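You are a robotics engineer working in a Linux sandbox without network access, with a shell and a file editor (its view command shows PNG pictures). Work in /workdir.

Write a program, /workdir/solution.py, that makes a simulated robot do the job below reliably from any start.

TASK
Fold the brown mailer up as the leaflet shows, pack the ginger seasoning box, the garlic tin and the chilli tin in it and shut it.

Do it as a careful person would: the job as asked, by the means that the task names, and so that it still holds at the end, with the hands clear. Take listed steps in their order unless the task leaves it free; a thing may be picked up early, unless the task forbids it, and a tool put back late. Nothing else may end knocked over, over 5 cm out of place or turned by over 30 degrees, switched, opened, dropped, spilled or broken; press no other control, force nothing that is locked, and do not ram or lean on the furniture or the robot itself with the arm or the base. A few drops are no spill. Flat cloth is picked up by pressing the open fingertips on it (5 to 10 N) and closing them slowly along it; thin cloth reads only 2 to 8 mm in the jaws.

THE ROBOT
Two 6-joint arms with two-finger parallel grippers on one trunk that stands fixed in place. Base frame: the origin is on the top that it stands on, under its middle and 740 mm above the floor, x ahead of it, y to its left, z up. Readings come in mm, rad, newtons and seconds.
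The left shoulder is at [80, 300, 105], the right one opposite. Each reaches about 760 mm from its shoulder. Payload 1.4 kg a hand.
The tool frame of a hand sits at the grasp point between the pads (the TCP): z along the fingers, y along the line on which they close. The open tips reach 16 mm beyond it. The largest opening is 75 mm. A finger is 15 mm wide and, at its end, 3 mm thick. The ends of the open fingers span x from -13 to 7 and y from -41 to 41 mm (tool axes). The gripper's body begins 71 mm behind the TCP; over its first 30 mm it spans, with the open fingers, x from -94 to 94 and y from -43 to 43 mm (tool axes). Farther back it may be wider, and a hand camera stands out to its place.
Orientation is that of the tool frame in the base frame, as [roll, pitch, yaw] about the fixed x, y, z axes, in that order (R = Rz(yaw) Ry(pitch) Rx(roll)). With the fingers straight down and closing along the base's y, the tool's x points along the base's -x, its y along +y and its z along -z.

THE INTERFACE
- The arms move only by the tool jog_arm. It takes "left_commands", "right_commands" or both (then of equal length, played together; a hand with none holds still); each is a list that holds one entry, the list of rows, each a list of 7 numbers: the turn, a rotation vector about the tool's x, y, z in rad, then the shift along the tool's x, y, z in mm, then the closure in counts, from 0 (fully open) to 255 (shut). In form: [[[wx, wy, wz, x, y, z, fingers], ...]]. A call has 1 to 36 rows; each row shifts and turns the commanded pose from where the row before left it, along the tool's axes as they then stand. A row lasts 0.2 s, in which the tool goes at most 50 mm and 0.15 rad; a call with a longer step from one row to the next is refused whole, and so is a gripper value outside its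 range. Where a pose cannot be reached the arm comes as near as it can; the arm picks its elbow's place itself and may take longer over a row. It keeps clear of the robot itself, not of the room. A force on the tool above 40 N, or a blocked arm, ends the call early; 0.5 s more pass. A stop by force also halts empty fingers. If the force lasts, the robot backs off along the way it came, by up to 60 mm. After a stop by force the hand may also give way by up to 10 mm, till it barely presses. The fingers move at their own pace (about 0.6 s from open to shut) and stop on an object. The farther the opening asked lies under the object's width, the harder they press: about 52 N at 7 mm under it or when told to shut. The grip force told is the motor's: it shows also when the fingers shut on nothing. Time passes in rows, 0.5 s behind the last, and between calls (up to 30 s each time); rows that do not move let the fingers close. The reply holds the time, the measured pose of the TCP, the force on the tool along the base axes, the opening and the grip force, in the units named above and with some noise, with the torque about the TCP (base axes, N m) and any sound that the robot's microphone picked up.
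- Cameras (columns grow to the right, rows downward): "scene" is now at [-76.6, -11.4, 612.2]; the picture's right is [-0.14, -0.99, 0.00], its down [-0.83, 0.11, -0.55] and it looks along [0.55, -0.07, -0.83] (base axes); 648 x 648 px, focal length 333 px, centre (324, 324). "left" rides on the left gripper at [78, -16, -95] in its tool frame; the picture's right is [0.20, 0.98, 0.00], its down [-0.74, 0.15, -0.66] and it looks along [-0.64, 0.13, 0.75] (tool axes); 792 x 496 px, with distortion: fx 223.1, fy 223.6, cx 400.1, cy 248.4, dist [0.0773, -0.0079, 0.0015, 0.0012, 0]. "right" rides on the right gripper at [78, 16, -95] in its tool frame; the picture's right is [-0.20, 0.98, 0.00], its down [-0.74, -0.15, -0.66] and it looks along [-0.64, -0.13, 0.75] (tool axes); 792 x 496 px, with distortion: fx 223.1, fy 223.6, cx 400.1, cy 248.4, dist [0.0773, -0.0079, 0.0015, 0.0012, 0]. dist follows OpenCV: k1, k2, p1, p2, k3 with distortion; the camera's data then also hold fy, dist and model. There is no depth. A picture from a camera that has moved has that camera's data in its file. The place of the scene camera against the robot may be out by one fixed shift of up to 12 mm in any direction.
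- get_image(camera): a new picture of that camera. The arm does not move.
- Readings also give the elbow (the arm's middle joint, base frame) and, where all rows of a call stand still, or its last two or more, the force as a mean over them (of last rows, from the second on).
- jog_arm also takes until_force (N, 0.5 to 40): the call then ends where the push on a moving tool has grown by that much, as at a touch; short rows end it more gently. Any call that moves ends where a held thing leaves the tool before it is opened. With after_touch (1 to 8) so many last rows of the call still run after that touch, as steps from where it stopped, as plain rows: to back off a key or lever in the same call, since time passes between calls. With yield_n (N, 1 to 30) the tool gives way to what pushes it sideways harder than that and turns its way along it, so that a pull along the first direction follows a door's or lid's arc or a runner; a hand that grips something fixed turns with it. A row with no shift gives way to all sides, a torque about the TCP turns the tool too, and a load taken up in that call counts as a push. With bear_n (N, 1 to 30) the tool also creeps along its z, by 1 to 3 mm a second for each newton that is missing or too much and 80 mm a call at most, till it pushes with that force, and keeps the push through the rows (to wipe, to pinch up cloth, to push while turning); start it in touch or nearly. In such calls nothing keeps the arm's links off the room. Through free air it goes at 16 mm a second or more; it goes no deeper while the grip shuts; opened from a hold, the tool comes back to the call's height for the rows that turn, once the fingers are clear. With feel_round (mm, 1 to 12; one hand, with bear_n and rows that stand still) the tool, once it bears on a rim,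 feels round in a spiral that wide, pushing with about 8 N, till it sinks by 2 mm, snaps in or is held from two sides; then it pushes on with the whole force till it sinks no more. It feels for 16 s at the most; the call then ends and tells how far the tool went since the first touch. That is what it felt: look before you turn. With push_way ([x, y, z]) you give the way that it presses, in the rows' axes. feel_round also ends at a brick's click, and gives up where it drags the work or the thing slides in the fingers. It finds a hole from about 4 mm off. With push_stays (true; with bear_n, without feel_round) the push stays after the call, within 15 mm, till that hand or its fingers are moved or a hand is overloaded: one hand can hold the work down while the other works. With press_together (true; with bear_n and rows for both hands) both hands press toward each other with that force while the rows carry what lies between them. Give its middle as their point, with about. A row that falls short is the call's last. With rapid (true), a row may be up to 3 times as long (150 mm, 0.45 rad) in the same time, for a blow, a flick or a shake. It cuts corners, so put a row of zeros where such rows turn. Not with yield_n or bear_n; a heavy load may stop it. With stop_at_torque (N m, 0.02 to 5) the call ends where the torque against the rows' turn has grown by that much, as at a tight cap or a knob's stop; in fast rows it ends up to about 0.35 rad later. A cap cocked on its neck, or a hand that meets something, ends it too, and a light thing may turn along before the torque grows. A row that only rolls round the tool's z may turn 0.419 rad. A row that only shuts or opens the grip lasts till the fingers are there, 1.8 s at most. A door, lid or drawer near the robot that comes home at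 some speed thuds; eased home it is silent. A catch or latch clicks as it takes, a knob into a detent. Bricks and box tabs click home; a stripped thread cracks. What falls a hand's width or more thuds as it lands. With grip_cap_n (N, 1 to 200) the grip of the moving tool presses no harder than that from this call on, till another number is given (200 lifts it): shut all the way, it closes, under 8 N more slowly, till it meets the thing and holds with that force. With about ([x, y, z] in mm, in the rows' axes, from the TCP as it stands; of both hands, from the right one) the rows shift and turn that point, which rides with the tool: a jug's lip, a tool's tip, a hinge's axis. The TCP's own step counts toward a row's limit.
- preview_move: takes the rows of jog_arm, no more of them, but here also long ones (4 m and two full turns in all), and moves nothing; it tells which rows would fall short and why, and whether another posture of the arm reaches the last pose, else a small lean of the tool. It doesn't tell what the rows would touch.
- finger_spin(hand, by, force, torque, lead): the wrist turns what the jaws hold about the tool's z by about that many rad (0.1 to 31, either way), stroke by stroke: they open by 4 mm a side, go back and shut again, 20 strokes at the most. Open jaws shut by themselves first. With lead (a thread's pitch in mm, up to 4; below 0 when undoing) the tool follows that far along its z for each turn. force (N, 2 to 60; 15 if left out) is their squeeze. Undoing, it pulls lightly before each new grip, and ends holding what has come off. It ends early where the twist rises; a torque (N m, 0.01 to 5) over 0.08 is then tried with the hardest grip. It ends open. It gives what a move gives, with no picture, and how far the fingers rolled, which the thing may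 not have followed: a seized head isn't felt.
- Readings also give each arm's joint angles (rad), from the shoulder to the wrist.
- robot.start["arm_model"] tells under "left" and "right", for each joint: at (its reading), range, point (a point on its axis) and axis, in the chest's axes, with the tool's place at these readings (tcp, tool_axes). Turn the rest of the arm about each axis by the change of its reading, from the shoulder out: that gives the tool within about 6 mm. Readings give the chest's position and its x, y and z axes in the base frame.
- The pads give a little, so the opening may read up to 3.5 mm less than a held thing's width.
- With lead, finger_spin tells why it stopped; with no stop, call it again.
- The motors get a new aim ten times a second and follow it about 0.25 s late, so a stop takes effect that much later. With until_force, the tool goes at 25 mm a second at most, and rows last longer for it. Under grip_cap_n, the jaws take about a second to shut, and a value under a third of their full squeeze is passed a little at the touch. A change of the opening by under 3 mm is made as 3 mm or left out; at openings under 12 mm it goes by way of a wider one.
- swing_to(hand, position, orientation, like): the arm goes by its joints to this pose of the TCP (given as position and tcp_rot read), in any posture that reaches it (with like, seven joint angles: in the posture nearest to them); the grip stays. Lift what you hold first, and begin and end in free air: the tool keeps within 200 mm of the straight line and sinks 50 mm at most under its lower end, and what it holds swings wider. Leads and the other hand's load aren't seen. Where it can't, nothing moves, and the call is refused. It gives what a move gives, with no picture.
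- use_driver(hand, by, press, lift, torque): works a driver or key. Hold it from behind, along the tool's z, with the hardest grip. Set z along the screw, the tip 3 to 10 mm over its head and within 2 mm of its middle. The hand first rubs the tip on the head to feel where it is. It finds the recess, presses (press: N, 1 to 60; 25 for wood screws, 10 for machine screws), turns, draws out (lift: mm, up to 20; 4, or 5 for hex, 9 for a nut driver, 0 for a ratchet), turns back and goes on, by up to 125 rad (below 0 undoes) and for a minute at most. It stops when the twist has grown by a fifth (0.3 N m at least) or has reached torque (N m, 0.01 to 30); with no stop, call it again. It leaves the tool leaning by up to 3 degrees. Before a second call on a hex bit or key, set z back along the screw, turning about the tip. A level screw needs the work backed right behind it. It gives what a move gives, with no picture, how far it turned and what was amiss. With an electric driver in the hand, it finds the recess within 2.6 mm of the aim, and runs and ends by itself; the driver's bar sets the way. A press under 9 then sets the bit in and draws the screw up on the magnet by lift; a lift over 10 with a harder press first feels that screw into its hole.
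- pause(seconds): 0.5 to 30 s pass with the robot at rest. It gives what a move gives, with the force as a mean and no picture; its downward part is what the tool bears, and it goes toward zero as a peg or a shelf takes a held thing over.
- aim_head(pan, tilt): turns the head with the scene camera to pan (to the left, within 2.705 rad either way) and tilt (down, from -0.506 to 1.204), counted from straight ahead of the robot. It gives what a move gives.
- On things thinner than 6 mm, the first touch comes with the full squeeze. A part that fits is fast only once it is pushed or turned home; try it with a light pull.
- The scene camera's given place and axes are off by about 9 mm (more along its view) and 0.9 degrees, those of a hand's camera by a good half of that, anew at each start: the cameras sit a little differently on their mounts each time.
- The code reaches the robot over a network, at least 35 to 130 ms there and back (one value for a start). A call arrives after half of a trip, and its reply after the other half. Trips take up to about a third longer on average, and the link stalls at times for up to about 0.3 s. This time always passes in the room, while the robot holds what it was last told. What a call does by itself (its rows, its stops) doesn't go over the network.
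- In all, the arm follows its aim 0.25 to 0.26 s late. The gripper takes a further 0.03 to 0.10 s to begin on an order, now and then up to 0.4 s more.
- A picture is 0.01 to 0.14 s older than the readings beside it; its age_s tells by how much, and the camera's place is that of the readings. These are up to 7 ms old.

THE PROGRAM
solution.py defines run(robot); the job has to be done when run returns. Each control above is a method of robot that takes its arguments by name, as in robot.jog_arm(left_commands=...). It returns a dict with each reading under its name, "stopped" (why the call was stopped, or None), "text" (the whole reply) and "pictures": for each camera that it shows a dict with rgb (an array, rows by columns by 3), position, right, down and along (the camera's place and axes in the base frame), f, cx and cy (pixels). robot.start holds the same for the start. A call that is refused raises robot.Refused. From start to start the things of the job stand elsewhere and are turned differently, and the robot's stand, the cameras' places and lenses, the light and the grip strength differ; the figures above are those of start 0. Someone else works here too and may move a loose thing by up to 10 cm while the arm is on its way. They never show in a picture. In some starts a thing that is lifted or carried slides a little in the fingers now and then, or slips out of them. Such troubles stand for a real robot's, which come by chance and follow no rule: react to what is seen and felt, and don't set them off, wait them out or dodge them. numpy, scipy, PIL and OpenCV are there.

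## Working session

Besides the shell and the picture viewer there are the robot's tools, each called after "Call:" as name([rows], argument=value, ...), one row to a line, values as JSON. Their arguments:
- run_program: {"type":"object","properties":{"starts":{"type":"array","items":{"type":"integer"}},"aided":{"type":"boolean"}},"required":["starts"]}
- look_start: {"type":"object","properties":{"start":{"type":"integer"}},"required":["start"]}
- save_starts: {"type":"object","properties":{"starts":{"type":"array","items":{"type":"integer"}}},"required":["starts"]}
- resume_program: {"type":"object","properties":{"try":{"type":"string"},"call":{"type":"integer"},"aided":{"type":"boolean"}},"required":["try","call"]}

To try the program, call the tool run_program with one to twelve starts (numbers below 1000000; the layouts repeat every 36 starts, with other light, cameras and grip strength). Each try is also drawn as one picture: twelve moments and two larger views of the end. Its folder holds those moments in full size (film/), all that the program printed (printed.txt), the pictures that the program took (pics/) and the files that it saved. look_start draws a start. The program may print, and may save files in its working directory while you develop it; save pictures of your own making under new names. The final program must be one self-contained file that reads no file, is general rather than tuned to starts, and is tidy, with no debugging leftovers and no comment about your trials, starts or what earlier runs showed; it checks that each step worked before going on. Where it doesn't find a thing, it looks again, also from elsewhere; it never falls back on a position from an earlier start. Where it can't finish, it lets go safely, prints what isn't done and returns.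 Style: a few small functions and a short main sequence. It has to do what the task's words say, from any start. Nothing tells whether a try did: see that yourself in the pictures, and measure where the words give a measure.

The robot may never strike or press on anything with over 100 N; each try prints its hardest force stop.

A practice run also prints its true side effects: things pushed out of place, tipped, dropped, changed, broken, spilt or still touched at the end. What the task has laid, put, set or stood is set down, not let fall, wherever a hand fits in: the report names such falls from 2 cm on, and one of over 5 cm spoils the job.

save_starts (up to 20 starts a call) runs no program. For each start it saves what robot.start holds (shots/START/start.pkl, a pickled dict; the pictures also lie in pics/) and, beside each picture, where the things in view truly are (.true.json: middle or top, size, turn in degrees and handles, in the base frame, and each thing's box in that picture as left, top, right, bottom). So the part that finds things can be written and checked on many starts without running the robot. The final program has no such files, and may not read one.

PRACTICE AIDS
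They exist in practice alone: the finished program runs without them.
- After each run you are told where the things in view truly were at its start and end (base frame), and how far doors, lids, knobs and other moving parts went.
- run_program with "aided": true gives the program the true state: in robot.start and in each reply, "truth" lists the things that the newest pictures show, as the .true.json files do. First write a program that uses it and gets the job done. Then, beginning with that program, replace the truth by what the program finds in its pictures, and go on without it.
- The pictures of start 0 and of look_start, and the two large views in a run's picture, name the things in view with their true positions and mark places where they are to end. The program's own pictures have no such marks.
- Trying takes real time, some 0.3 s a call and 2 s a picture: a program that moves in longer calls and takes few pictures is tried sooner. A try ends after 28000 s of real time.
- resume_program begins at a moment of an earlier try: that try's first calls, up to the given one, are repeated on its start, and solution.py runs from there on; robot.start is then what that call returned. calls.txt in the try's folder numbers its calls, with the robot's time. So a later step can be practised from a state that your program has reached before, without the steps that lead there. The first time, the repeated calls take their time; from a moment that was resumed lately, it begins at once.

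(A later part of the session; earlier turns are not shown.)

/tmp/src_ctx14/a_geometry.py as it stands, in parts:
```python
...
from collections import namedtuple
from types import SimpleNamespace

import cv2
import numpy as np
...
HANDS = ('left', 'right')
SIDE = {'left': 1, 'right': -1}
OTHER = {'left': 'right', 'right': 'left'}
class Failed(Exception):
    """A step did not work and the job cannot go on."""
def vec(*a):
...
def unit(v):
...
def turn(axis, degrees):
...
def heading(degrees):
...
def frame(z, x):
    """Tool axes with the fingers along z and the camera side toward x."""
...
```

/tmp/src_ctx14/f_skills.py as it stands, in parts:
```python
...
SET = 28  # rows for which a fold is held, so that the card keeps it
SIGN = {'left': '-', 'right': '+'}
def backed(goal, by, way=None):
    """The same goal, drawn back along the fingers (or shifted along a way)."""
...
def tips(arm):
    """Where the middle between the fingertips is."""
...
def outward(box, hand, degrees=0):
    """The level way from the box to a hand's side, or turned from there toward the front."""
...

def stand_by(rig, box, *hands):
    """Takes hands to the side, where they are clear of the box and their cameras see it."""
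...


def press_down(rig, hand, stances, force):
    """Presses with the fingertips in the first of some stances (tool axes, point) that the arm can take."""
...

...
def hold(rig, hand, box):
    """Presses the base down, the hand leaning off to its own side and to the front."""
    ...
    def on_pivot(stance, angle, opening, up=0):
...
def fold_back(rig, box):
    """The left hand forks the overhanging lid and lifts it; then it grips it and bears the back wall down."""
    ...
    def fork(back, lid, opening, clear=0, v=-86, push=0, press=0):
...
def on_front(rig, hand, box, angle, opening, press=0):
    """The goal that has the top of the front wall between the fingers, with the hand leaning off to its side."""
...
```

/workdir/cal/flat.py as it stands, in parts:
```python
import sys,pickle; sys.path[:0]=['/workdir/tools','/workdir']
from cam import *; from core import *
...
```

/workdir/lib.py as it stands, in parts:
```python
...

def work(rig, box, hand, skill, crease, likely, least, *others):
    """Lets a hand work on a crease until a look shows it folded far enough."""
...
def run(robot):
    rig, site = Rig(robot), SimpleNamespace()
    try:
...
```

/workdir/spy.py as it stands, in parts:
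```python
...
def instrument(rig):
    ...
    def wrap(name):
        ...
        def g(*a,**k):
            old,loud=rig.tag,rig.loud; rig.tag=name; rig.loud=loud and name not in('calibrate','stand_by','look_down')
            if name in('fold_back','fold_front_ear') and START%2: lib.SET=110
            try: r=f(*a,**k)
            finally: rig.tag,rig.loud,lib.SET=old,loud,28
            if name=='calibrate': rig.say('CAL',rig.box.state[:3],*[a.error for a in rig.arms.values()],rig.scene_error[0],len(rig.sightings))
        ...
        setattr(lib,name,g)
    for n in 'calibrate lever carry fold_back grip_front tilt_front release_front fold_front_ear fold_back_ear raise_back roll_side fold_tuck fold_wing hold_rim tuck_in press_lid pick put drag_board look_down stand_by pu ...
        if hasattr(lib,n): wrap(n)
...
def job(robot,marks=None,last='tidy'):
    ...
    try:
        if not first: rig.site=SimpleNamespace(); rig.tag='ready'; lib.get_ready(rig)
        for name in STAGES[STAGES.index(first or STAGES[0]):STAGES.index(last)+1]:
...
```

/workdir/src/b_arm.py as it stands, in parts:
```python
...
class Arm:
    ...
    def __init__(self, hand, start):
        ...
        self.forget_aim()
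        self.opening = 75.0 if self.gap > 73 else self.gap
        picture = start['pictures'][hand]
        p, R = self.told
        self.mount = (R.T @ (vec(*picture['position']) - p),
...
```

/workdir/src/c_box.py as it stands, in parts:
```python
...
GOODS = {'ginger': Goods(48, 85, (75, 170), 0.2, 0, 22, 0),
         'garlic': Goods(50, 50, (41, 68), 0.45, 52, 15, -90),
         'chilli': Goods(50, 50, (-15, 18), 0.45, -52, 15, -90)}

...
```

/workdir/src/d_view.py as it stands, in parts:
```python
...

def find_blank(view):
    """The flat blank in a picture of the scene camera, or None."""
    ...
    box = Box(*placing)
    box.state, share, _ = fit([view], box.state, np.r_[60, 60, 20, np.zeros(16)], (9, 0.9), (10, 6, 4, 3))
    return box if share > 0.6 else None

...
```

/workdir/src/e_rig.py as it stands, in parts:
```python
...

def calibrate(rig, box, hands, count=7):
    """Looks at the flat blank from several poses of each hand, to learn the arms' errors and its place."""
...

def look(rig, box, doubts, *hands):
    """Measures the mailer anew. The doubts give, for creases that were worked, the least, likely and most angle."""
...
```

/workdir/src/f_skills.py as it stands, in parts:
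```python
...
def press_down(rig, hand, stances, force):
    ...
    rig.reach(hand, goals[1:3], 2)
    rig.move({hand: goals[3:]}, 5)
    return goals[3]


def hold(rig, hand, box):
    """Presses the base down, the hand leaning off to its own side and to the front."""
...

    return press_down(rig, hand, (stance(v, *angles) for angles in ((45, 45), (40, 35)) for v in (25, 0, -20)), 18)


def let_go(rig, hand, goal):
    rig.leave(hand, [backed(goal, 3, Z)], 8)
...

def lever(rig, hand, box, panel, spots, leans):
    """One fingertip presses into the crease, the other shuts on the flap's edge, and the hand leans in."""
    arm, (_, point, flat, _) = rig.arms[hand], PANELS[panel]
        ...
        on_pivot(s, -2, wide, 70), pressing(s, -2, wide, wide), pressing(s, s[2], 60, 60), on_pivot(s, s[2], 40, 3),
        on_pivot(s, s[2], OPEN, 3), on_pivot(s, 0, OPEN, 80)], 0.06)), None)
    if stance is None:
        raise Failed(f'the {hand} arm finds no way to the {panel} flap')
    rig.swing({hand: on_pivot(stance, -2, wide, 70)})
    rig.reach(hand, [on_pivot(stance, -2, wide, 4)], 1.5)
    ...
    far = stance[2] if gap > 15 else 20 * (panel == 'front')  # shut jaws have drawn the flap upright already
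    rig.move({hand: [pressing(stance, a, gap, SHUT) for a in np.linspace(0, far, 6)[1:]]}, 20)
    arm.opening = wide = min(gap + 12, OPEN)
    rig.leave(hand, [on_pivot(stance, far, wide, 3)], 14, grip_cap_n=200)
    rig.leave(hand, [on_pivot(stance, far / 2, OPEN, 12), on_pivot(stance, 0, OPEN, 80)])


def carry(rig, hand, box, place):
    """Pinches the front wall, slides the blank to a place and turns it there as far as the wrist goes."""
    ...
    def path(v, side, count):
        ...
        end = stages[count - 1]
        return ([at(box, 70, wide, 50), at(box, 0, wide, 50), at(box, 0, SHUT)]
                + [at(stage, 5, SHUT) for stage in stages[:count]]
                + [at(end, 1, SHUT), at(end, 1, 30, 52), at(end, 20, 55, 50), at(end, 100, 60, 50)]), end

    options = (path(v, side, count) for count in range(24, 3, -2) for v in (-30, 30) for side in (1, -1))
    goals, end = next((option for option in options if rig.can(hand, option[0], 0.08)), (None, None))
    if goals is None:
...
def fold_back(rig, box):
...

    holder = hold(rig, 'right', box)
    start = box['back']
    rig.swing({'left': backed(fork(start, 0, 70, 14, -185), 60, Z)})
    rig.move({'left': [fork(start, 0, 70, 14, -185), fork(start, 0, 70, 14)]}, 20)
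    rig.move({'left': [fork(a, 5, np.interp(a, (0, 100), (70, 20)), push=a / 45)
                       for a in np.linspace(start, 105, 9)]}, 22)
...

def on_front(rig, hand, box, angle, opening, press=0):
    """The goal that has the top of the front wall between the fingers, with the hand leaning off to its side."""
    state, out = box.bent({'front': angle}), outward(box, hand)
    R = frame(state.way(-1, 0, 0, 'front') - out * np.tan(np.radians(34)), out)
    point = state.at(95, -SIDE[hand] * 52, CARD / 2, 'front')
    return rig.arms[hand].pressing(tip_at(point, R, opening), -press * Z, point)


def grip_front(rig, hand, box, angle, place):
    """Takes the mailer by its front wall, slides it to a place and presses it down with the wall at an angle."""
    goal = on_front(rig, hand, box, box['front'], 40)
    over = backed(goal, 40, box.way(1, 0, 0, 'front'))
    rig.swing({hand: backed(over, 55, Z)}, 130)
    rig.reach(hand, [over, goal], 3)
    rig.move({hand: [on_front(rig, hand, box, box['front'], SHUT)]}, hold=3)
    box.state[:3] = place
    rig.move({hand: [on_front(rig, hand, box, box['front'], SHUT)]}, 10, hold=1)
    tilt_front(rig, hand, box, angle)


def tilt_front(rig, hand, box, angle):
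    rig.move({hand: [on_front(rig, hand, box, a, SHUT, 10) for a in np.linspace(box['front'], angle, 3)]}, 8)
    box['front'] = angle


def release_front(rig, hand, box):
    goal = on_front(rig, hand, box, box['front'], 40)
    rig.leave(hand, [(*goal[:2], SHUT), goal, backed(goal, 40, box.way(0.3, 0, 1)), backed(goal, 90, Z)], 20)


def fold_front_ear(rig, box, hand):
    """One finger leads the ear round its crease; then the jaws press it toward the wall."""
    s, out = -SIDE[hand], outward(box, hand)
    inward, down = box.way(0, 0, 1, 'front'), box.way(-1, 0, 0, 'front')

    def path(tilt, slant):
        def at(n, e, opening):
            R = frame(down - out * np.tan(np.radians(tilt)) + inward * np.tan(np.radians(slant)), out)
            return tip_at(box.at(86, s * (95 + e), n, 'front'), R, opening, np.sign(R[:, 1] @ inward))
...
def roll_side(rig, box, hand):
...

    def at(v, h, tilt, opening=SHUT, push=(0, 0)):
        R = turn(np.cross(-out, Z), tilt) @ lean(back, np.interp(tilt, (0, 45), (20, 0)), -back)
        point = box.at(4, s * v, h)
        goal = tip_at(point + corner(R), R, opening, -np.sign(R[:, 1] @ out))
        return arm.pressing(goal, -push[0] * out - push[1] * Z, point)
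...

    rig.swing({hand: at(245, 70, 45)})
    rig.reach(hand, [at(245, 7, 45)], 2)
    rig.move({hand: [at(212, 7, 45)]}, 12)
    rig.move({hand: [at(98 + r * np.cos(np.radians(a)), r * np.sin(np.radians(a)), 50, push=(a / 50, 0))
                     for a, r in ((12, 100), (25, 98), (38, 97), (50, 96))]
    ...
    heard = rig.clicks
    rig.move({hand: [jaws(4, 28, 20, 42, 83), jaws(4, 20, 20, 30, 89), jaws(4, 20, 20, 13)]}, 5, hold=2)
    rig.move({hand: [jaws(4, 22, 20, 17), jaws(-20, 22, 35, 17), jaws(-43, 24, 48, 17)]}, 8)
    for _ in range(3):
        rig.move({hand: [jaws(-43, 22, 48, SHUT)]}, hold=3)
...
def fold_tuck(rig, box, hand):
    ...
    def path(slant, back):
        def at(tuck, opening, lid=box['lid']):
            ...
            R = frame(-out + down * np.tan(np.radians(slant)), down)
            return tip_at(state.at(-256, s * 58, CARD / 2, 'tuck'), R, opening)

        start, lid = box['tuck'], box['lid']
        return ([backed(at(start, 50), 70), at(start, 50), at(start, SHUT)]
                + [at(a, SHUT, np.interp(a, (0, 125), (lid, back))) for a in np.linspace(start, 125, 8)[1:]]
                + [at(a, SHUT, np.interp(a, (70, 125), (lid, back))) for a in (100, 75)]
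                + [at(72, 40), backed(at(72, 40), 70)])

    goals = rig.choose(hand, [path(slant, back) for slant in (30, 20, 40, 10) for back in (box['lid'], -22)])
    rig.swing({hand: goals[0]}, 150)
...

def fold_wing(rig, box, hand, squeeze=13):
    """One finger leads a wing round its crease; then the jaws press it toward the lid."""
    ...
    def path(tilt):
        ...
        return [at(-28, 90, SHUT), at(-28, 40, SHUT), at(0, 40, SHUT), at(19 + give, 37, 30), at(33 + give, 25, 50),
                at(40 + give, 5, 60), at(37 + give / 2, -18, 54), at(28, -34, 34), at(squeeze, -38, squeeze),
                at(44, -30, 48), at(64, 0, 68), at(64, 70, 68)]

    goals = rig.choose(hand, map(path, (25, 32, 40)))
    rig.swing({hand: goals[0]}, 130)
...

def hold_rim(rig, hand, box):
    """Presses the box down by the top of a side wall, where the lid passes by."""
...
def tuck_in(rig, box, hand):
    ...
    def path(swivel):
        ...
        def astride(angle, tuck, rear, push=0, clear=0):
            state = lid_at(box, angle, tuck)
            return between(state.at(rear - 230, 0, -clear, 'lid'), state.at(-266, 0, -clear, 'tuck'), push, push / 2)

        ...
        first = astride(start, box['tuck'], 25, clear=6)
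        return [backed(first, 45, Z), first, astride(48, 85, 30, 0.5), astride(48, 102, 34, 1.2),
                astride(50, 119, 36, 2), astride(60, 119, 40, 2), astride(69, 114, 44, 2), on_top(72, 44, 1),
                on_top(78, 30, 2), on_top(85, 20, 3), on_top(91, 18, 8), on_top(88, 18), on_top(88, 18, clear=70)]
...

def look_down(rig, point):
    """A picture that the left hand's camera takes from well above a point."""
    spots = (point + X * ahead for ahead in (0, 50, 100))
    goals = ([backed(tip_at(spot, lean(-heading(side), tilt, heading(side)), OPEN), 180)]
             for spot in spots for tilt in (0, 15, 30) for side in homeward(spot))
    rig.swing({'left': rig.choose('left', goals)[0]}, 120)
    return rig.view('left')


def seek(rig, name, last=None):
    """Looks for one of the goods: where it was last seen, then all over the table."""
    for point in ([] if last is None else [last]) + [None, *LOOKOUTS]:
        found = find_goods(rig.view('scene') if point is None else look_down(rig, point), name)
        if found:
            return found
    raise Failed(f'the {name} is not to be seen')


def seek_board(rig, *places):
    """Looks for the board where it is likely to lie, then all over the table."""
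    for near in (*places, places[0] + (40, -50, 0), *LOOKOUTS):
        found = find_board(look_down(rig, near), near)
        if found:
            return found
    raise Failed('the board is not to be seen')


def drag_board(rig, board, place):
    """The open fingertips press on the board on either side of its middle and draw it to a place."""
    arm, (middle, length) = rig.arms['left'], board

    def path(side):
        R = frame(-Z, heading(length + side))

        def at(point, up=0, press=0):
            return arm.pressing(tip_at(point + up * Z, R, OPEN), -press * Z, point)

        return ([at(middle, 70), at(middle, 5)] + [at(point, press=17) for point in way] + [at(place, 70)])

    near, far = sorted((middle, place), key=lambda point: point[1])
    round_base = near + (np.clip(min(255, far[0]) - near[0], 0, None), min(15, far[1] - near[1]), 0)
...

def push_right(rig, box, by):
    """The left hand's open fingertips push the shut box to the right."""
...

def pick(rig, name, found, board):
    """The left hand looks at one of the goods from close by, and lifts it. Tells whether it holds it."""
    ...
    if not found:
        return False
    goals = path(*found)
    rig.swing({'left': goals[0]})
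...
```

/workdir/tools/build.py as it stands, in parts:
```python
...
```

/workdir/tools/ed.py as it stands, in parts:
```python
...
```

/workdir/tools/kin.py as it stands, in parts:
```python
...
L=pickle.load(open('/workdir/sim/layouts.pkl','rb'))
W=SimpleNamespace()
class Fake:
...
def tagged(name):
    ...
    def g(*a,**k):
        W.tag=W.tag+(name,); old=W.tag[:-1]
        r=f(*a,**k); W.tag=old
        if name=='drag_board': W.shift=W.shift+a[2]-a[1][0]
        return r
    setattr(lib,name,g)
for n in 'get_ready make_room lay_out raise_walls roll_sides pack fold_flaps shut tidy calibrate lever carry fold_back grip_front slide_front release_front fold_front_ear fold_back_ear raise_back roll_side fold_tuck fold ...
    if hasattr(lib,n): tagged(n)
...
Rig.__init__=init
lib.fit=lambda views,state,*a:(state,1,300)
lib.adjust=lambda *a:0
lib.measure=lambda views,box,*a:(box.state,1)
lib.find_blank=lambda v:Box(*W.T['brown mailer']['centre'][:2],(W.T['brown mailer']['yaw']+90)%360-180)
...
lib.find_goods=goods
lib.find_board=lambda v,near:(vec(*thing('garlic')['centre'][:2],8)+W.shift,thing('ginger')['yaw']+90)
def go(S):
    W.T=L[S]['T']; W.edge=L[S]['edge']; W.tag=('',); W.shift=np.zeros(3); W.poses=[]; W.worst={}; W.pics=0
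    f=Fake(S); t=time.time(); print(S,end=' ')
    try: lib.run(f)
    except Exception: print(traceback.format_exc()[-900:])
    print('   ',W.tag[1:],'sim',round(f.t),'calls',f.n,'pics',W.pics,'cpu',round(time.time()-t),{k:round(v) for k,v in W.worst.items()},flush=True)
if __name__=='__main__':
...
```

```bash
cd /workdir && python3 - <<'E'
import sys; sys.path.insert(0,'/workdir/tools')
from ed import *
between('src/e_rig.py','def calibrate','def look(','''def survey(rig, box, hand, count, index):
    """Looks at the blank from several poses of a hand. Gives where the camera found itself each time."""
    sightings = []
    for goal in survey_poses(rig, hand, box, count):
        rig.swing({hand: goal}, 100)
        view = rig.view(hand)
        _, share, matched = fit([view], box.state, np.zeros(19), (20, 5), (30, 25, 15, 15, 8, 4, 2.5))
        if share > 0.6 and matched > 80:
            sightings.append((index, hand, rig.arms[hand].q, box.state.copy(), view.place, view.axes))
    rig.park(hand)
    return sightings


def calibrate(rig, box, hands, count=7):
    """Learns the errors of the arms and the cameras on the blank. Tells whether it lay still and was seen well."""
    index = 1 + max((sighting[0] for sighting in rig.sightings), default=-1)
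    before = fit_blank(rig.view('scene'), box.state)[0]
    found = [survey(rig, box, hand, count, index) for hand in hands]
    if min(map(len, found)) < count // 2 or any(abs(fit_blank(rig.view('scene'), box.state)[0] - before)[:3] > (4, 4, 1.5)):
        return False
    rig.sightings += sum(found, [])
    if adjust(rig, box) > 2:
        raise Failed('the pictures of the blank do not agree')
    rig.scene_error = np.zeros(3), np.eye(3)
    view = rig.view('scene')
    place, axes = view.place, view.axes
    share = fit([view], box.state, np.zeros(19), (9, 0.9), (20, 10, 6, 4, 3))[1]
    rig.scene_error = view.place - place, view.axes @ axes.T
    return share > 0.6


''')
sub('src/d_view.py',[('''def find_blank(view):''','''def fit_blank(view, state):
    """The blank's state near a given one, for a scene camera whose own place is in doubt, and how well it fits."""
    return fit([view], state, np.r_[60, 60, 20, np.zeros(16)], (9, 0.9), (10, 6, 4, 3))[:2]


def find_blank(view):'''),
('''    box.state, share, _ = fit([view], box.state, np.r_[60, 60, 20, np.zeros(16)], (9, 0.9), (10, 6, 4, 3))
''','''    box.state, share = fit_blank(view, box.state)
''')])
F='src/f_skills.py'
sub(F,[
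('''    rig.move({hand: goals[3:]}, 5)
    return goals[3]
''','''    rig.move({hand: goals[3:]}, 5)
    if np.linalg.norm(rig.arms[hand].pose()[0] - goals[3][0]) > 20:
        raise Failed(f'the {hand} hand does not get to hold the mailer down')
    return goals[3]
'''),
('''for angles in ((45, 45), (40, 35)) for v in (25, 0, -20)), 18)''','''for angles in ((45, 45), (40, 35), (35, 45)) for v in (25, 0, -20)), 18)'''),
('''def lever(rig, hand, box, panel, spots, leans):
    """One fingertip presses into the crease, the other shuts on the flap's edge, and the hand leans in."""''',
'''def lever(rig, box, hand, panel, spots, leans, hold=0):
    """One fingertip presses into the crease, the other shuts on the flap's edge, and the hand leans in.

    Tells whether the arm had a way to do it."""'''),
('''        raise Failed(f'the {hand} arm finds no way to the {panel} flap')
''','''        return False
'''),
('''for a in np.linspace(0, far, 6)[1:]]}, 20)''','''for a in np.linspace(0, far, 6)[1:]]}, 20, hold=hold)'''),
('''    rig.leave(hand, [on_pivot(stance, far / 2, OPEN, 12), on_pivot(stance, 0, OPEN, 80)])
''','''    rig.leave(hand, [on_pivot(stance, far / 2, OPEN, 12), on_pivot(stance, 0, OPEN, 70)])
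    return True


def crease_inner(rig, box, own):
    """Gives an inner side wall enough of a bend for a finger to get under it, with the hand that can lean the farthest."""
    for hand, far in ((own, 45), (OTHER[own], 45), (own, 35), (own, 25)):
        rig.park(OTHER[hand])
        if lever(rig, box, hand, 'inner' + SIGN[own], (0, -15, 15), [far], SET):
            return rig.park(OTHER[own])
    raise Failed(f'no arm finds a way to the {own} side flap')
'''),
('''on_pivot(s, 0, OPEN, 80)], 0.06))''','''on_pivot(s, 0, OPEN, 70)], 0.06))'''),
('''def carry(rig, hand, box, place):''','''def carry(rig, box, hand, place):'''),
('''at(end, 100, 60, 50)]), end''','''at(end, 62, 60, 50)]), end'''),
('''        return ([at(box, 70, wide, 50),''','''        return ([at(box, 62, wide, 50),'''),
('''if rig.can(hand, option[0], 0.08))''','''if rig.can(hand, option[0], 0.06))'''),
('''    rig.swing({'left': backed(fork(start, 0, 70, 14, -185), 60, Z)})
    rig.move({'left': [fork(start, 0, 70, 14, -185), fork(start, 0, 70, 14)]}, 20)
''','''    rig.swing({'left': backed(fork(start, 0, 70, 14, -152), 60, Z)})
    rig.reach('left', [fork(start, 0, 70, 14, -152)], 3, 20)
    rig.move({'left': [fork(start, 0, 70, 14)]}, 20)
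'''),
('''    def at(v, h, tilt, opening=SHUT, push=(0, 0)):
        R = turn(np.cross(-out, Z), tilt) @ lean(back, np.interp(tilt, (0, 45), (20, 0)), -back)
        point = box.at(4, s * v, h)
''','''    def at(v, h, tilt, opening=SHUT, push=(0, 0)):
        R = turn(np.cross(-out, Z), tilt) @ lean(back, np.interp(tilt, (0, 45), (20, 0)), -back)
        point = box.at(np.interp(v, (135, 200), (12, 4)), s * v, h)
'''),
('''    rig.swing({hand: at(245, 70, 45)})
    rig.reach(hand, [at(245, 7, 45)], 2)
    rig.move({hand: [at(212, 7, 45)]}, 12)
''','''    wedge = rig.choose(hand, ([at(239, 70, tilt), at(239, 7, tilt), at(212, 7, tilt)] for tilt in (55, 50, 45)))
    rig.swing({hand: wedge[0]})
    rig.reach(hand, wedge[1:2], 2)
    rig.move({hand: wedge[2:]}, 12)
'''),
('''    rig.move({hand: [jaws(4, 28, 20, 42, 83), jaws(4, 20, 20, 30, 89), jaws(4, 20, 20, 13)]}, 5, hold=2)
    rig.move({hand: [jaws(4, 22, 20, 17), jaws(-20, 22, 35, 17), jaws(-43, 24, 48, 17)]}, 8)
''','''    rig.move({hand: [jaws(10, 28, 20, 42, 83), jaws(6, 20, 20, 30, 89), jaws(4, 20, 20, 13)]}, 5, hold=2)
    rig.move({hand: [jaws(4, 22, 20, 22), jaws(-20, 22, 35, 22), jaws(-43, 24, 48, 22)]}, 8)
'''),
('''            return tip_at(state.at(-256, s * 58, CARD / 2, 'tuck'), R, opening)
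''','''            return tip_at(state.at(-256, s * 58, CARD / 2, 'tuck'), R, opening)
'''),
('''[backed(at(start, 50), 70), at(start, 50)''','''[backed(at(start, 50), 50), at(start, 50)'''),
('''backed(at(72, 40), 70)])''','''backed(at(72, 40), 50)])'''),
('''for slant in (30, 20, 40, 10) for back''','''for slant in (30, 20, 10, 0) for back'''),
('''def fold_wing(rig, box, hand, squeeze=13):''','''def fold_wing(rig, box, hand):'''),
('''at(squeeze, -38, squeeze)''','''at(16, -38, 16)'''),
('''map(path, (25, 32, 40)))''','''map(path, (25, 32, 40, 18)))'''),
('''            return between(state.at(rear - 230, 0, -clear, 'lid'), state.at(-266, 0, -clear, 'tuck'), push, push / 2)''',
'''            return between(state.at(rear - 230, 0, -clear, 'lid'), state.at(-271, 0, -clear, 'tuck'), push, push / 2)'''),
('''astride(48, 85, 30, 0.5), astride(48, 102, 34, 1.2),
                astride(50, 119, 36, 2), astride(60, 119, 40, 2), astride(69, 114, 44, 2), on_top(72, 44, 1),''',
'''astride(45, 85, 28, 0.5), astride(45, 104, 32, 1.4),
                astride(47, 124, 36, 2.4), astride(58, 123, 40, 2.4), astride(68, 116, 44, 2), on_top(72, 44, 1),'''),
('''def let_go(rig, hand, goal):''','''def let_go(rig, hand, goal):'''),
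])
between(F,'def on_front','def fold_front_ear','''def on_front(rig, hand, box, angle, opening, press=0):
    """The goal that has the top of the front wall between the fingers, with the hand leaning off to its side."""
    state, out = box.bent({'front': angle}), outward(box, hand)
    R = frame(state.way(-1, 0, 0, 'front') - out * np.tan(np.radians(34)), out)
    point = state.at(95, -SIDE[hand] * rig.arms[hand].spot, CARD / 2, 'front')
    return rig.arms[hand].pressing(tip_at(point, R, opening), -press * Z, point)


def grip_front(rig, box, hand, angle, place):
    """Takes the mailer by its front wall, slides it to a place and presses it down with the wall at an angle."""
    arm, there = rig.arms[hand], Box(*place)
    for arm.spot in (52, 36, 20, 0):
        goal = on_front(rig, hand, box, box['front'], 40)
        over = backed(goal, 40, box.way(1, 0, 0, 'front'))
        if rig.can(hand, [backed(over, 55, Z), goal, *(on_front(rig, hand, there, a, SHUT) for a in (box['front'], 89))]):
            break
    rig.swing({hand: backed(over, 55, Z)}, 130)
    rig.reach(hand, [over, goal], 3)
    rig.move({hand: [on_front(rig, hand, box, box['front'], SHUT)]}, hold=3)
    box.state[:3] = place
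    rig.move({hand: [on_front(rig, hand, box, box['front'], SHUT)]}, 10, hold=1)
    tilt_front(rig, box, hand, angle)
    look(rig, box, {})


def tilt_front(rig, box, hand, angle):
    rig.move({hand: [on_front(rig, hand, box, a, SHUT, 10) for a in np.linspace(box['front'], angle, 3)]}, 8)
    box['front'] = angle


def release_front(rig, box, hand, likely):
    goal = on_front(rig, hand, box, box['front'], 40)
    rig.leave(hand, [(*goal[:2], SHUT), goal, backed(goal, 40, box.way(0.3, 0, 1)), backed(goal, 90, Z)], 20)
    stand_by(rig, box, hand)
    look(rig, box, {'front': (likely - 20, likely, likely + 15)})


''')
between(F,'def look_down','def push_right','''def look_down(rig, point):
    """A picture that the left hand's camera takes from well above a point."""
    spots = (point + X * ahead for ahead in (0, 50, 100))
    goals = ([backed(tip_at(spot, lean(-heading(side), tilt, heading(side)), OPEN), 180)]
             for spot in spots for tilt in (0, 15, 30) for side in homeward(spot))
    rig.swing({'left': rig.choose('left', goals, avoid=[rig.box], by=10)[0]}, 120)
    return rig.view('left')


def seek(rig, name, last=None):
    """Looks for one of the goods: where it was last seen, then all over the table."""
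    for point in ([] if last is None else [last]) + [None, *LOOKOUTS]:
        found = find_goods(rig.view('scene') if point is None else look_down(rig, point), name)
        if found:
            return found
    raise Failed(f'the {name} is not to be seen')


def seek_board(rig, near):
    """Looks for the board near a point, then all over the table."""
    rig.park('left')
    for point in (None, near, near + (40, -50, 0), *LOOKOUTS):
        rig.board = find_board(rig.view('scene'), near) if point is None else find_board(look_down(rig, point), point)
        if rig.board:
            return
    raise Failed('the board is not to be seen')


def drag_board(rig, place):
    """The open fingertips press on the board, where they are clear of the goods, and draw it to a place."""
    arm, (middle, length) = rig.arms['left'], rig.board
    view = rig.view('scene')
    goods = [found[0] for found in (find_goods(view, name) for name in GOODS) if found]

    def room(offset):
        ends = middle + offset + np.outer((-42, 42), heading(length + 90))
        return min((np.linalg.norm(ends - point, axis=1).min() for point in goods), default=0)

    def path(side):
        R = frame(-Z, heading(length + side))

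        def at(point, up=0, press=0):
            return arm.pressing(tip_at(point + offset + up * Z, R, OPEN), -press * Z, point + offset)

        return [at(middle, 70), at(middle, 5)] + [at(point, press=17) for point in way] + [at(place, 70)]

    offset = max(np.outer((0, -20, 20), heading(length)), key=lambda offset: min(room(offset), 38))
    near, far = sorted((middle, place), key=lambda point: point[1])
    round_base = near + (np.clip(min(255, far[0]) - near[0], 0, None), min(15, far[1] - near[1]), 0)
    way = [middle, round_base, (round_base + place) / 2, place]
    goals = rig.choose('left', map(path, (0, 180, 30, -30, 150, -150, 90, -90)), avoid=[rig.box])
    rig.swing({'left': goals[0]})
    rig.reach('left', goals[1:2], 2, 15)
    rig.move({'left': goals[2:3]}, 5)
    rig.move({'left': goals[3:-1]}, 12, hold=1)
    for _ in range(2):
        rig.move({'left': [backed(arm.goal, 1, (place + offset - tips(arm)) * (1, 1, 0))]}, 8, hold=1)
    eased = tip_at(tips(arm) * (1, 1, 0) + BOARD_TOP * Z, goals[0][1], OPEN)
    rig.leave('left', [eased, backed(eased, 70, Z)], 12)
    rig.board = Board(eased[0] - offset - TIP * Z, length)
    seek_board(rig, rig.board.middle)


''')
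between(F,'def pick(',None,'''def pick(rig, name, found):
    """The left hand looks at one of the goods from close by, and lifts it. Tells whether it holds it."""
    arm, goods = rig.arms['left'], GOODS[name]

    def path(point, length):
        sides = homeward(point)
        if goods.length > goods.width:
            sides = sorted((length, length + 180), key=lambda side: -np.cos(np.radians(side - sides[0])))
        goals = (grasp_at(point, side, tilt, OPEN) for tilt in (goods.lean, goods.lean - 8) for side in sides)
        return rig.choose('left', ([backed(goal, 70, Z), backed(goal, 22, Z), goal] for goal in goals), avoid=[rig.box], by=4)

    rig.swing({'left': path(*found)[0]})
    found = find_goods(rig.view('left'), name, rig.board.height_at(found[0]))
    if not found:
        return False
    goals = path(*found)
    rig.swing({'left': goals[0]})
    rig.reach('left', goals[1:2], 1.5)
    rig.reach('left', goals[2:], 2, 12)
    rig.play({'left': [(arm.aim, SHUT)]}, hold=5, grip_cap_n=25)
    if abs(arm.gap - goods.width) > 6:
        rig.play({'left': [(arm.aim, OPEN)]}, hold=3, grip_cap_n=200)
    rig.move({'left': [backed(arm.goal, 28, Z)]}, 12)
    return abs(arm.gap - goods.width) < 6


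def put(rig, box, name):
    """The left hand sets what it holds down in its place in the box. Tells whether it held it to the end."""
    arm, goods = rig.arms['left'], GOODS[name]

    def at(v, up):
        return backed(grasp_at(box.at(0, v, CARD), box.state[2] + goods.side, goods.lean, SHUT), up, Z)

    wide = goods.place + 7 * np.sign(goods.place)
    look(rig, box, {})
    rig.swing({'left': at(-175, 35)}, 50)
    rig.move({'left': [at(-175, 78), at(wide, 78)]}, 25)
    rig.reach('left', [at(wide, 55)], 2, 15)
    if arm.gap > goods.width - 6:
        rig.move({'left': [at(wide, 2), at(goods.place, 1), at(goods.place, 0)]}, 8, hold=1)
    held = abs(arm.gap - goods.width) < 6
    rig.move({'left': [(*arm.goal[:2], goods.width + 7)]}, hold=2, grip_cap_n=200)
    rig.move({'left': [at(goods.place, 85)[:2] + (arm.opening,)]}, 15)
    return held
''')
sub('src/c_box.py',[("0.45, 52, 15","0.45, 50, 15"),("0.45, -52, 15","0.45, -50, 15")])
s=open(F).read()
for n in('hold','hold_rim'): s=s.replace(f'def {n}(rig, hand, box)',f'def {n}(rig, box, hand)')
s=s.replace("hold(rig, 'right', box)","hold(rig, box, 'right')")
open(F,'w').write(s)
sub('src/b_arm.py',[('''        self.opening = 75.0 if self.gap > 73 else self.gap
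''','''        self.opening = 75.0 if self.gap > 73 else self.gap
        self.spot = 0  # how far from the middle of the front wall the hand holds it
''')])
sub('spy.py',[("            if name in('fold_back','fold_front_ear') and START%2: lib.SET=110\n",""),("rig.tag,rig.loud,lib.SET=old,loud,28","rig.tag,rig.loud=old,loud")])
E
cat > src/g_main.py <<'E'


# ---------------------------------------------------------------- the job

def work(rig, box, hand, skill, crease, likely, least, *others):
    """Lets a hand work on a crease until a look shows it folded far enough."""
    for _ in range(3):
        start = box[crease]
        skill(rig, box, hand)
        stand_by(rig, box, hand)
        look(rig, box, {crease: (min(start, 0) - 10, likely, likely + 25), **dict(others)}, hand)
        if box[crease] >= least:
            return
    raise Failed(f'the {crease} will not fold')


def get_ready(rig):
    """Finds the blank and learns the robot's errors on it."""
    rig.park(*HANDS)
    for aim in ((300, 0), (300, 0), (250, 200), (250, -200), (200, 0)):
        rig.aim_head(aim)
        view = rig.view('scene')
        box = rig.box = find_blank(view)
        if box:
            rig.aim_head((300, 0))
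            rig.wall = find_table_end(rig.view('scene')) - 4
            if calibrate(rig, box, HANDS if box.state[1] < -40 else ['left']):
                return box
    raise Failed('the blank is not found')


def shift_board(rig, place):
    for _ in range(4):
        drag_board(rig, place)
        if np.linalg.norm(rig.board.middle - place) < 16:
            return
    raise Failed('the board will not slide')


def make_room(rig, box, site):
    """Settles on a place for folding, with the lid over the table's edge, and draws the board out of the way."""
    edge = find_table_edge(rig.view('scene'))
    seek_board(rig, seek(rig, 'garlic')[0])
    site.home = rig.board
    if rig.board.right_end < 180:
        shift_board(rig, vec(min(315, edge - 52), rig.board.middle[1] + 192 - rig.board.right_end, BOARD_TOP))
    site.at = lambda y: vec(min(278, edge - 68), max(y, rig.wall + 430), 180)
    site.y = np.clip(rig.board.right_end - 260, -80, -15)
    site.overhang = vec(max(edge - 100, 242), *site.at(site.y)[1:])
    rig.park('left')


def lay_out(rig, box, site):
    """Raises the front wall, and takes the blank by it to the place for folding."""
    hand = 'left' if box.state[1] > -40 else 'right'
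    look(rig, box, {})
    for _ in range(9):
        if box['front'] > 43:
            break
        if not lever(rig, box, hand, 'front', sorted((-45, 45), key=lambda v: box.at(56, v, 0)[0]), (45, 35)):
            raise Failed(f'the {hand} arm finds no way to the front wall')
        look(rig, box, {'front': (0, box['front'] + 18, 80)}, hand)
    else:
        raise Failed('the front wall will not rise')
    for _ in range(8):
        off = box.state[:3] - site.overhang
        if np.hypot(*off[:2]) > 14 or abs((off[2] + 180) % 360 - 180) > 4:
            carry(rig, box, hand, site.overhang + (-5, 0, 0))
            look(rig, box, {'front': (30, box['front'], 80)}, hand)
            continue
        box.state[2] %= 360
        rig.park(*HANDS)
        if calibrate(rig, box, HANDS, 5):
            return
        look(rig, box, {})
    raise Failed('the blank does not get to the place for folding')


def raise_walls(rig, box, site):
    """Raises the back wall and folds the four ears in."""
    for hand in HANDS:
        work(rig, box, hand, crease_inner, 'inner' + SIGN[hand], 20, 10)
    ears = [('back ear' + sign, (-45, -28, 5)) for sign in '+-']
    work(rig, box, 'left', lambda *_: fold_back(rig, box), 'back', 92, 78, ('lid', (-20, -6, 10)), *ears)
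    for hand in ('right', 'left'):
        grip_front(rig, box, OTHER[hand], 78, site.at(site.y))
        work(rig, box, hand, fold_front_ear, 'front ear' + SIGN[hand], 89, 65)
        work(rig, box, hand, fold_back_ear, 'back ear' + SIGN[hand], 84, 62, ('back', (60, 77, 100)))
        if hand == 'right':
            release_front(rig, box, 'left', 64)


def roll_sides(rig, box, site):
    """Rolls both side walls over the ears, till their tabs click. The right hand holds the front wall already."""
    for hand in HANDS:
        if hand == 'left':
            slide_front(rig, box, 'right', 89, site.at(np.clip(rig.board.right_end - 320, -130, site.y)))
        else:
            grip_front(rig, box, 'left', 89, site.at(0))
        if box['back'] < 85:
            work(rig, box, hand, raise_back, 'back', 91, 84)
        clicked, sign = roll_side(rig, box, hand), SIGN[hand]
        stand_by(rig, box, hand)
        box.state = box.bent({'top' + sign: 88, 'inner' + sign: 92, 'front ear' + sign: 90, 'back ear' + sign: 90}).state
        look(rig, box, {'outer' + sign: (0, 90, 100)}, hand)
        if not clicked or box['outer' + sign] < 80:
            raise Failed(f'the {hand} side wall does not stay')
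        release_front(rig, box, OTHER[hand], 88)


def pack(rig, box, site):
    if rig.board.right_end < box.middle[1] + 290:
        grip_front(rig, box, 'right', 89, site.at(max(rig.board.right_end - 300, -110)))
        release_front(rig, box, 'right', 89)
    for name in GOODS:
        last = rig.board.middle
        for _ in range(4):
            found = seek(rig, name, last)
            last = found[0]
            if pick(rig, name, found) and put(rig, box, name):
                break
            rig.move({'left': [(*backed(rig.arms['left'].goal, 40, Z)[:2], OPEN)]}, grip_cap_n=200)
        else:
            raise Failed(f'the {name} cannot be packed')
        stand_by(rig, box, 'left')
        look(rig, box, {})


def fold_flaps(rig, box, site):
    """Folds the lid's tuck flap and wings."""
    for hand, y in (('right', 45), ('left', -20)):
        grip_front(rig, box, OTHER[hand], 89, site.at(y))
        if hand == 'right':
            work(rig, box, hand, fold_tuck, 'tuck', 71, 55)
        work(rig, box, hand, fold_wing, 'wing' + SIGN[hand], 94, 84)
        release_front(rig, box, OTHER[hand], 89)


def shut(rig, box, site):
    """Shuts the lid with the wings and the tuck flap inside."""
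    holder = hold_rim(rig, box, 'right')
    look(rig, box, {})
    work(rig, box, 'left', press_lid, 'lid', 48, 30)
    work(rig, box, 'left', tuck_in, 'lid', 88, 82, ('tuck', (55, 90, 100)))
    let_go(rig, 'right', holder)
    stand_by(rig, box, 'right')


def tidy(rig, box, site):
    """Draws the board back to where it lay."""
    if rig.board is not site.home:
        in_the_way = box.cloud()[:, 1].max() - site.home.right_end
        if in_the_way > 0:
            push_right(rig, box, in_the_way)
        seek_board(rig, rig.board.middle)
        shift_board(rig, site.home.middle + 18 * unit(rig.board.middle - site.home.middle))


def run(robot):
    rig, site = Rig(robot), SimpleNamespace()
    try:
        box = get_ready(rig)
        for step in (make_room, lay_out, raise_walls, roll_sides, pack, fold_flaps, shut, tidy):
            step(rig, box, site)
        print('The mailer is folded, packed and shut.')
    except (Failed, robot.Refused) as why:
        print('Not done:', why)
E
python3 - <<'E'
import sys; sys.path.insert(0,'/workdir/tools')
from ed import *
sub('src/f_skills.py',[('''    rig.move({hand: [on_front(rig, hand, box, box['front'], SHUT)]}, hold=3)
    box.state[:3] = place
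    rig.move({hand: [on_front(rig, hand, box, box['front'], SHUT)]}, 10, hold=1)
    tilt_front(rig, box, hand, angle)
    look(rig, box, {})


def tilt_front(rig, box, hand, angle):
    rig.move({hand: [on_front(rig, hand, box, a, SHUT, 10) for a in np.linspace(box['front'], angle, 3)]}, 8)
    box['front'] = angle
''','''    rig.move({hand: [on_front(rig, hand, box, box['front'], SHUT)]}, hold=3)
    slide_front(rig, box, hand, angle, place)


def slide_front(rig, box, hand, angle, place):
    box.state[:3] = place
    rig.move({hand: [on_front(rig, hand, box, box['front'], SHUT)]}, 10, hold=1)
    rig.move({hand: [on_front(rig, hand, box, a, SHUT, 10) for a in np.linspace(box['front'], angle, 3)]}, 8)
    box['front'] = angle
    look(rig, box, {})
''')])
sub('src/g_main.py',[('''    site.at = lambda y: vec(min(278, edge - 68), max(y, rig.wall + 430), 180)
    site.y = np.clip(rig.board.right_end - 260, -80, -15)
''','''    site.x, site.y = min(278, edge - 68), np.clip(rig.board.right_end - 260, -80, -15)
    site.least = rig.wall + 430
'''),('''def work(rig''','''class Site:
    """Where the mailer is worked on, and where the board lay at first."""

    x = y = least = overhang = home = None

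    def at(self, y):
        """A state with the front wall toward the robot, kept far enough from the wall for the right elbow."""
        return vec(self.x, max(y, self.least), 180)


def work(rig'''),("Rig(robot), SimpleNamespace()","Rig(robot), Site()")])
sub('src/a_geometry.py',[('from types import SimpleNamespace\n','')])
sub('spy.py',[('rig.site=SimpleNamespace()','rig.site=Site()'),('tilt_front','slide_front'),("'calibrate lever","'calibrate crease_inner lever")])
sub('tools/kin.py',[('W=SimpleNamespace()','from types import SimpleNamespace\nW=SimpleNamespace()\nENDS={23:-416,7:-416,3:-452,33:-464,20:-564,21:-664}'),
("W.shift=W.shift+a[2]-a[1][0]","pass"),
("        W.tag=W.tag+(name,); old=W.tag[:-1]\n","        W.tag=W.tag+(name,); old=W.tag[:-1]\n        if name=='drag_board': W.shift=W.shift+a[1]-W.rig.board.middle\n"),
("lib.adjust=lambda *a:0","""def adjust(rig,box):
    for a,e in zip(rig.arms.values(),W.err): a.set_error(e)
    return 0
lib.adjust=adjust"""),
("lib.measure=lambda views,box,*a:(box.state,1)","""def measure(views,box,doubts,*a):
    b=box.bent({}); b.state[:3]+=W.rnd.normal(0,(2,2,.8))
    if b['back']>60 and b['lid']<20: b['lid']=W.rnd.uniform(-16,-5)
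    return b.state,1
lib.measure=measure
lib.find_table_end=lambda v:ENDS.get(W.S,-700 if W.T['brown mailer']['centre'][1]<0 else -450)"""),
("lib.find_board=lambda v,near:(vec(","lib.find_board=lambda v,near:Board(vec("),
("W.T=L[S]['T'];","W.rnd=np.random.default_rng(S); S%=36; W.S=S; W.err=W.rnd.normal(0,[.6]*3+[3]*3+[2]*3+[0]*6,(2,15)); W.T=L[S]['T'];"),
("lower_lid brace","crease_inner hold_rim"),
("lib.fit=lambda views,state,*a:(state,1,300)","lib.fit=lambda views,state,*a:(state.copy(),1,300)"),
])
E
python3 tools/build.py; (python3 tools/kin.py 23 7 24 17 > /tmp/k1 2>&1 &  python3 tools/kin.py 0 16 21 6 > /tmp/k2 2>&1; wait); cat /tmp/k1 /tmp/k2
```

```text
23 Not done: the right hand does not get to hold the mailer down
    ('raise_walls', 'fold_back', 'hold') sim 245 calls 208 pics 44 cpu 6 {}
7 Not done: the right hand does not get to hold the mailer down
    ('raise_walls', 'fold_back', 'hold') sim 255 calls 211 pics 44 cpu 7 {('lever', 'left'): 4}
24 Not done: the right hand does not get to hold the mailer down
    ('raise_walls', 'fold_back', 'hold') sim 291 calls 247 pics 52 cpu 8 {}
17 Not done: the right hand does not get to hold the mailer down
    ('raise_walls', 'fold_back', 'hold') sim 272 calls 238 pics 50 cpu 8 {}
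0 Not done: the right hand does not get to hold the mailer down
    ('raise_walls', 'fold_back', 'hold') sim 276 calls 236 pics 50 cpu 8 {}
16 Not done: the right arm cannot reach [ 240. -337.  170.]
    ('raise_walls', 'stand_by') sim 263 calls 225 pics 48 cpu 8 {}
21 Not done: the right hand does not get to hold the mailer down
    ('raise_walls', 'fold_back', 'hold') sim 231 calls 198 pics 43 cpu 6 {}
6 Not done: the right hand does not get to hold the mailer down
    ('raise_walls', 'fold_back', 'hold') sim 274 calls 237 pics 50 cpu 8 {}
```

```bash
cd /workdir && python3 - <<'E'
import sys; sys.path.insert(0,'/workdir/tools')
from ed import *
sub('src/f_skills.py',[("if np.linalg.norm(rig.arms[hand].pose()[0] - goals[3][0]) > 20:","if min(np.linalg.norm(rig.arms[hand].pose()[0] - p) for p, _, _ in goals[3:]) > 18:")])
between('src/f_skills.py','def stand_by','def press_down','''def stand_by(rig, box, hand):
    """Takes a hand to the side, where it is clear of the box and its camera sees it."""
    place = vec(max(box.middle[0] - 40, 240), SIDE[hand] * max(270 + SIDE[hand] * box.middle[1], 250), 170)
    goals = ([(place + X * ahead, lean(-out, 10, out), SHUT)]
             for ahead in (0, 30, 60) for out in (outward(box, hand, swivel) for swivel in (45, 55)))
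    rig.swing({hand: rig.choose(hand, goals)[0]}, 120)


''')
E
python3 tools/build.py; (python3 tools/kin.py 23 7 24 17 > /tmp/k1 2>&1 &  python3 tools/kin.py 0 16 21 6 > /tmp/k2 2>&1; wait); cat /tmp/k1 /tmp/k2
```

```text
23 Not done: the left arm finds no way to reach the place
    ('fold_flaps', 'fold_wing') sim 719 calls 507 pics 86 cpu 12 {('fold_front_ear', 'both'): 6, ('fold_front_ear', 'left'): 6}
7 Not done: the left arm finds no way to reach the place
    ('fold_flaps', 'fold_wing') sim 728 calls 508 pics 86 cpu 15 {('lever', 'left'): 4}
24 Not done: the left arm cannot reach [ 271. -150.  103.]
    ('pack', 'put') sim 657 calls 476 pics 84 cpu 14 {}
17 Not done: the left arm cannot reach [ 281. -112.  103.]
    ('pack', 'put') sim 638 calls 467 pics 82 cpu 13 {('fold_front_ear', 'both'): 8}
0 Not done: the left arm cannot reach [ 281. -134.  103.]
    ('pack', 'put') sim 642 calls 468 pics 82 cpu 14 {}
16 Not done: the right arm finds no way to reach the place
    ('roll_sides', 'release_front', 'stand_by') sim 507 calls 368 pics 68 cpu 12 {('hold', 'right'): 5, ('grip_front', 'left'): 5, ('slide_front', 'left'): 8}
21 The mailer is folded, packed and shut.
    () sim 812 calls 566 pics 95 cpu 11 {}
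6 Not done: the left arm cannot reach [ 272. -153.  103.]
    ('pack', 'put') sim 641 calls 467 pics 82 cpu 11 {}
```

```bash
cd /workdir && python3 - <<'E'
import sys; sys.path.insert(0,'/workdir/tools')
from ed import *
sub('src/g_main.py',[('''    if rig.board.right_end < box.middle[1] + 290:
        grip_front(rig, box, 'right', 89, site.at(max(rig.board.right_end - 300, -110)))
        release_front(rig, box, 'right', 89)
''',''),("grip_front(rig, box, 'left', 89, site.at(0))","grip_front(rig, box, 'left', 89, site.at(np.clip(rig.board.right_end - 230, -40, 0)))")])
sub('tools/kin.py',[("    try: lib.run(f)\n","    try: lib.run(f)\n"),("def go(S):","""_can=Rig.can
def can(s,hand,goals,margin=0.04,avoid=None,by=-3):
    r=_can(s,hand,goals,margin,avoid,by)
    if r: W.why=[]
    else:
        q,room=zip(*(s.arms[hand].joints(p,R) for p,R,_ in goals)); i=int(np.argmin(room)); g=s.gaps(hand,[(a,b[2]) for a,b in zip(q,goals)],avoid or [s.board])
        W.why=W.why+[f"room {room[i]:.2f}@{i}/{len(goals)} q{I(np.degrees(q[i]))} p{I(goals[i][0])}" if room[i]<=margin else f'gap {g.min():.0f}@{g.argmin()}' if g.min()<=by else 'self']
    return r
Rig.can=can
def go(S):
    W.why=[]"""),("{k:round(v) for k,v in W.worst.items()},flush=True)","{k:round(v) for k,v in W.worst.items() if v<3},*W.why[:6],flush=True)")])
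E
python3 tools/build.py; (python3 tools/kin.py 23 7 24 17 > /tmp/k1 2>&1 &  python3 tools/kin.py 0 16 6 > /tmp/k2 2>&1; wait); cat /tmp/k1 /tmp/k2
```

```text
23 Not done: the left arm finds no way to reach the place
    ('fold_flaps', 'fold_wing') sim 719 calls 507 pics 86 cpu 16 {} room -0.06@0/12 q(-7,22,94,92,25,-98) p(355,204,118) room -0.00@0/12 q(-5,20,93,88,31,-91) p(355,203,120) room 0.03@0/12 q(-1,18,91,86,39,-85) p(355,201,122) room -0.18@0/12 q(-10,26,94,98,20,-109) p(355,204,116)
7 Not done: the left arm finds no way to reach the place
    ('fold_flaps', 'fold_wing') sim 728 calls 508 pics 86 cpu 15 {} room -0.03@0/12 q(-5,26,89,90,28,-98) p(379,201,115) room 0.01@0/12 q(-2,25,87,88,34,-91) p(379,200,116) room 0.02@0/12 q(1,24,84,87,41,-86) p(380,198,118) room -0.12@0/12 q(-7,29,90,95,22,-107) p(378,201,113)
24 Not done: the left arm finds no way to reach the place
    ('shut', 'press_lid') sim 789 calls 569 pics 98 cpu 16 {} room -0.39@0/14 q(43,49,14,103,77,-42) p(373,-15,211) room 0.03@0/14 q(40,35,39,86,69,-43) p(373,-13,211) room -0.59@3/14 q(50,53,15,122,100,-10) p(305,49,183)
17 Not done: the left arm finds no way to reach the place
    ('shut', 'press_lid') sim 775 calls 563 pics 96 cpu 12 {} room -0.55@0/14 q(43,50,14,106,81,-47) p(369,-10,204) room -0.24@0/14 q(40,49,14,101,72,-48) p(376,-14,210) room -0.53@0/14 q(46,52,14,111,88,-46) p(355,3,189)
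0 Not done: the left arm finds no way to reach the place
    ('shut', 'press_lid') sim 777 calls 562 pics 96 cpu 15 {} room -0.44@0/14 q(46,49,13,103,77,-47) p(370,-24,212) room -0.01@0/14 q(43,38,33,88,69,-47) p(370,-21,212) room -0.86@2/14 q(61,49,13,100,114,51) p(331,-100,230)
16 Not done: the right arm finds no way to reach the place
    ('roll_sides', 'release_front', 'stand_by') sim 507 calls 368 pics 68 cpu 10 {} room -0.03@0/1 q(-24,-9,101,90,78,-66) p(240,-395,170) room 0.00@0/1 q(-24,-9,101,88,78,-57) p(240,-395,170) room -0.01@0/1 q(-21,-3,96,88,78,-64) p(270,-395,170) room 0.02@0/1 q(-22,-3,96,87,78,-54) p(270,-395,170) room -0.00@0/1 q(-19,3,90,88,78,-62) p(300,-395,170) room 0.02@0/1 q(-20,3,90,87,79,-52) p(300,-395,170)
6 Not done: the left arm finds no way to reach the place
    ('shut', 'press_lid') sim 776 calls 563 pics 96 cpu 17 {} room -0.43@0/14 q(42,49,15,103,72,-50) p(379,-18,206) room 0.01@0/14 q(39,37,36,88,64,-50) p(379,-16,206) room -1.35@3/14 q(53,54,18,165,142,59) p(308,151,291)
```

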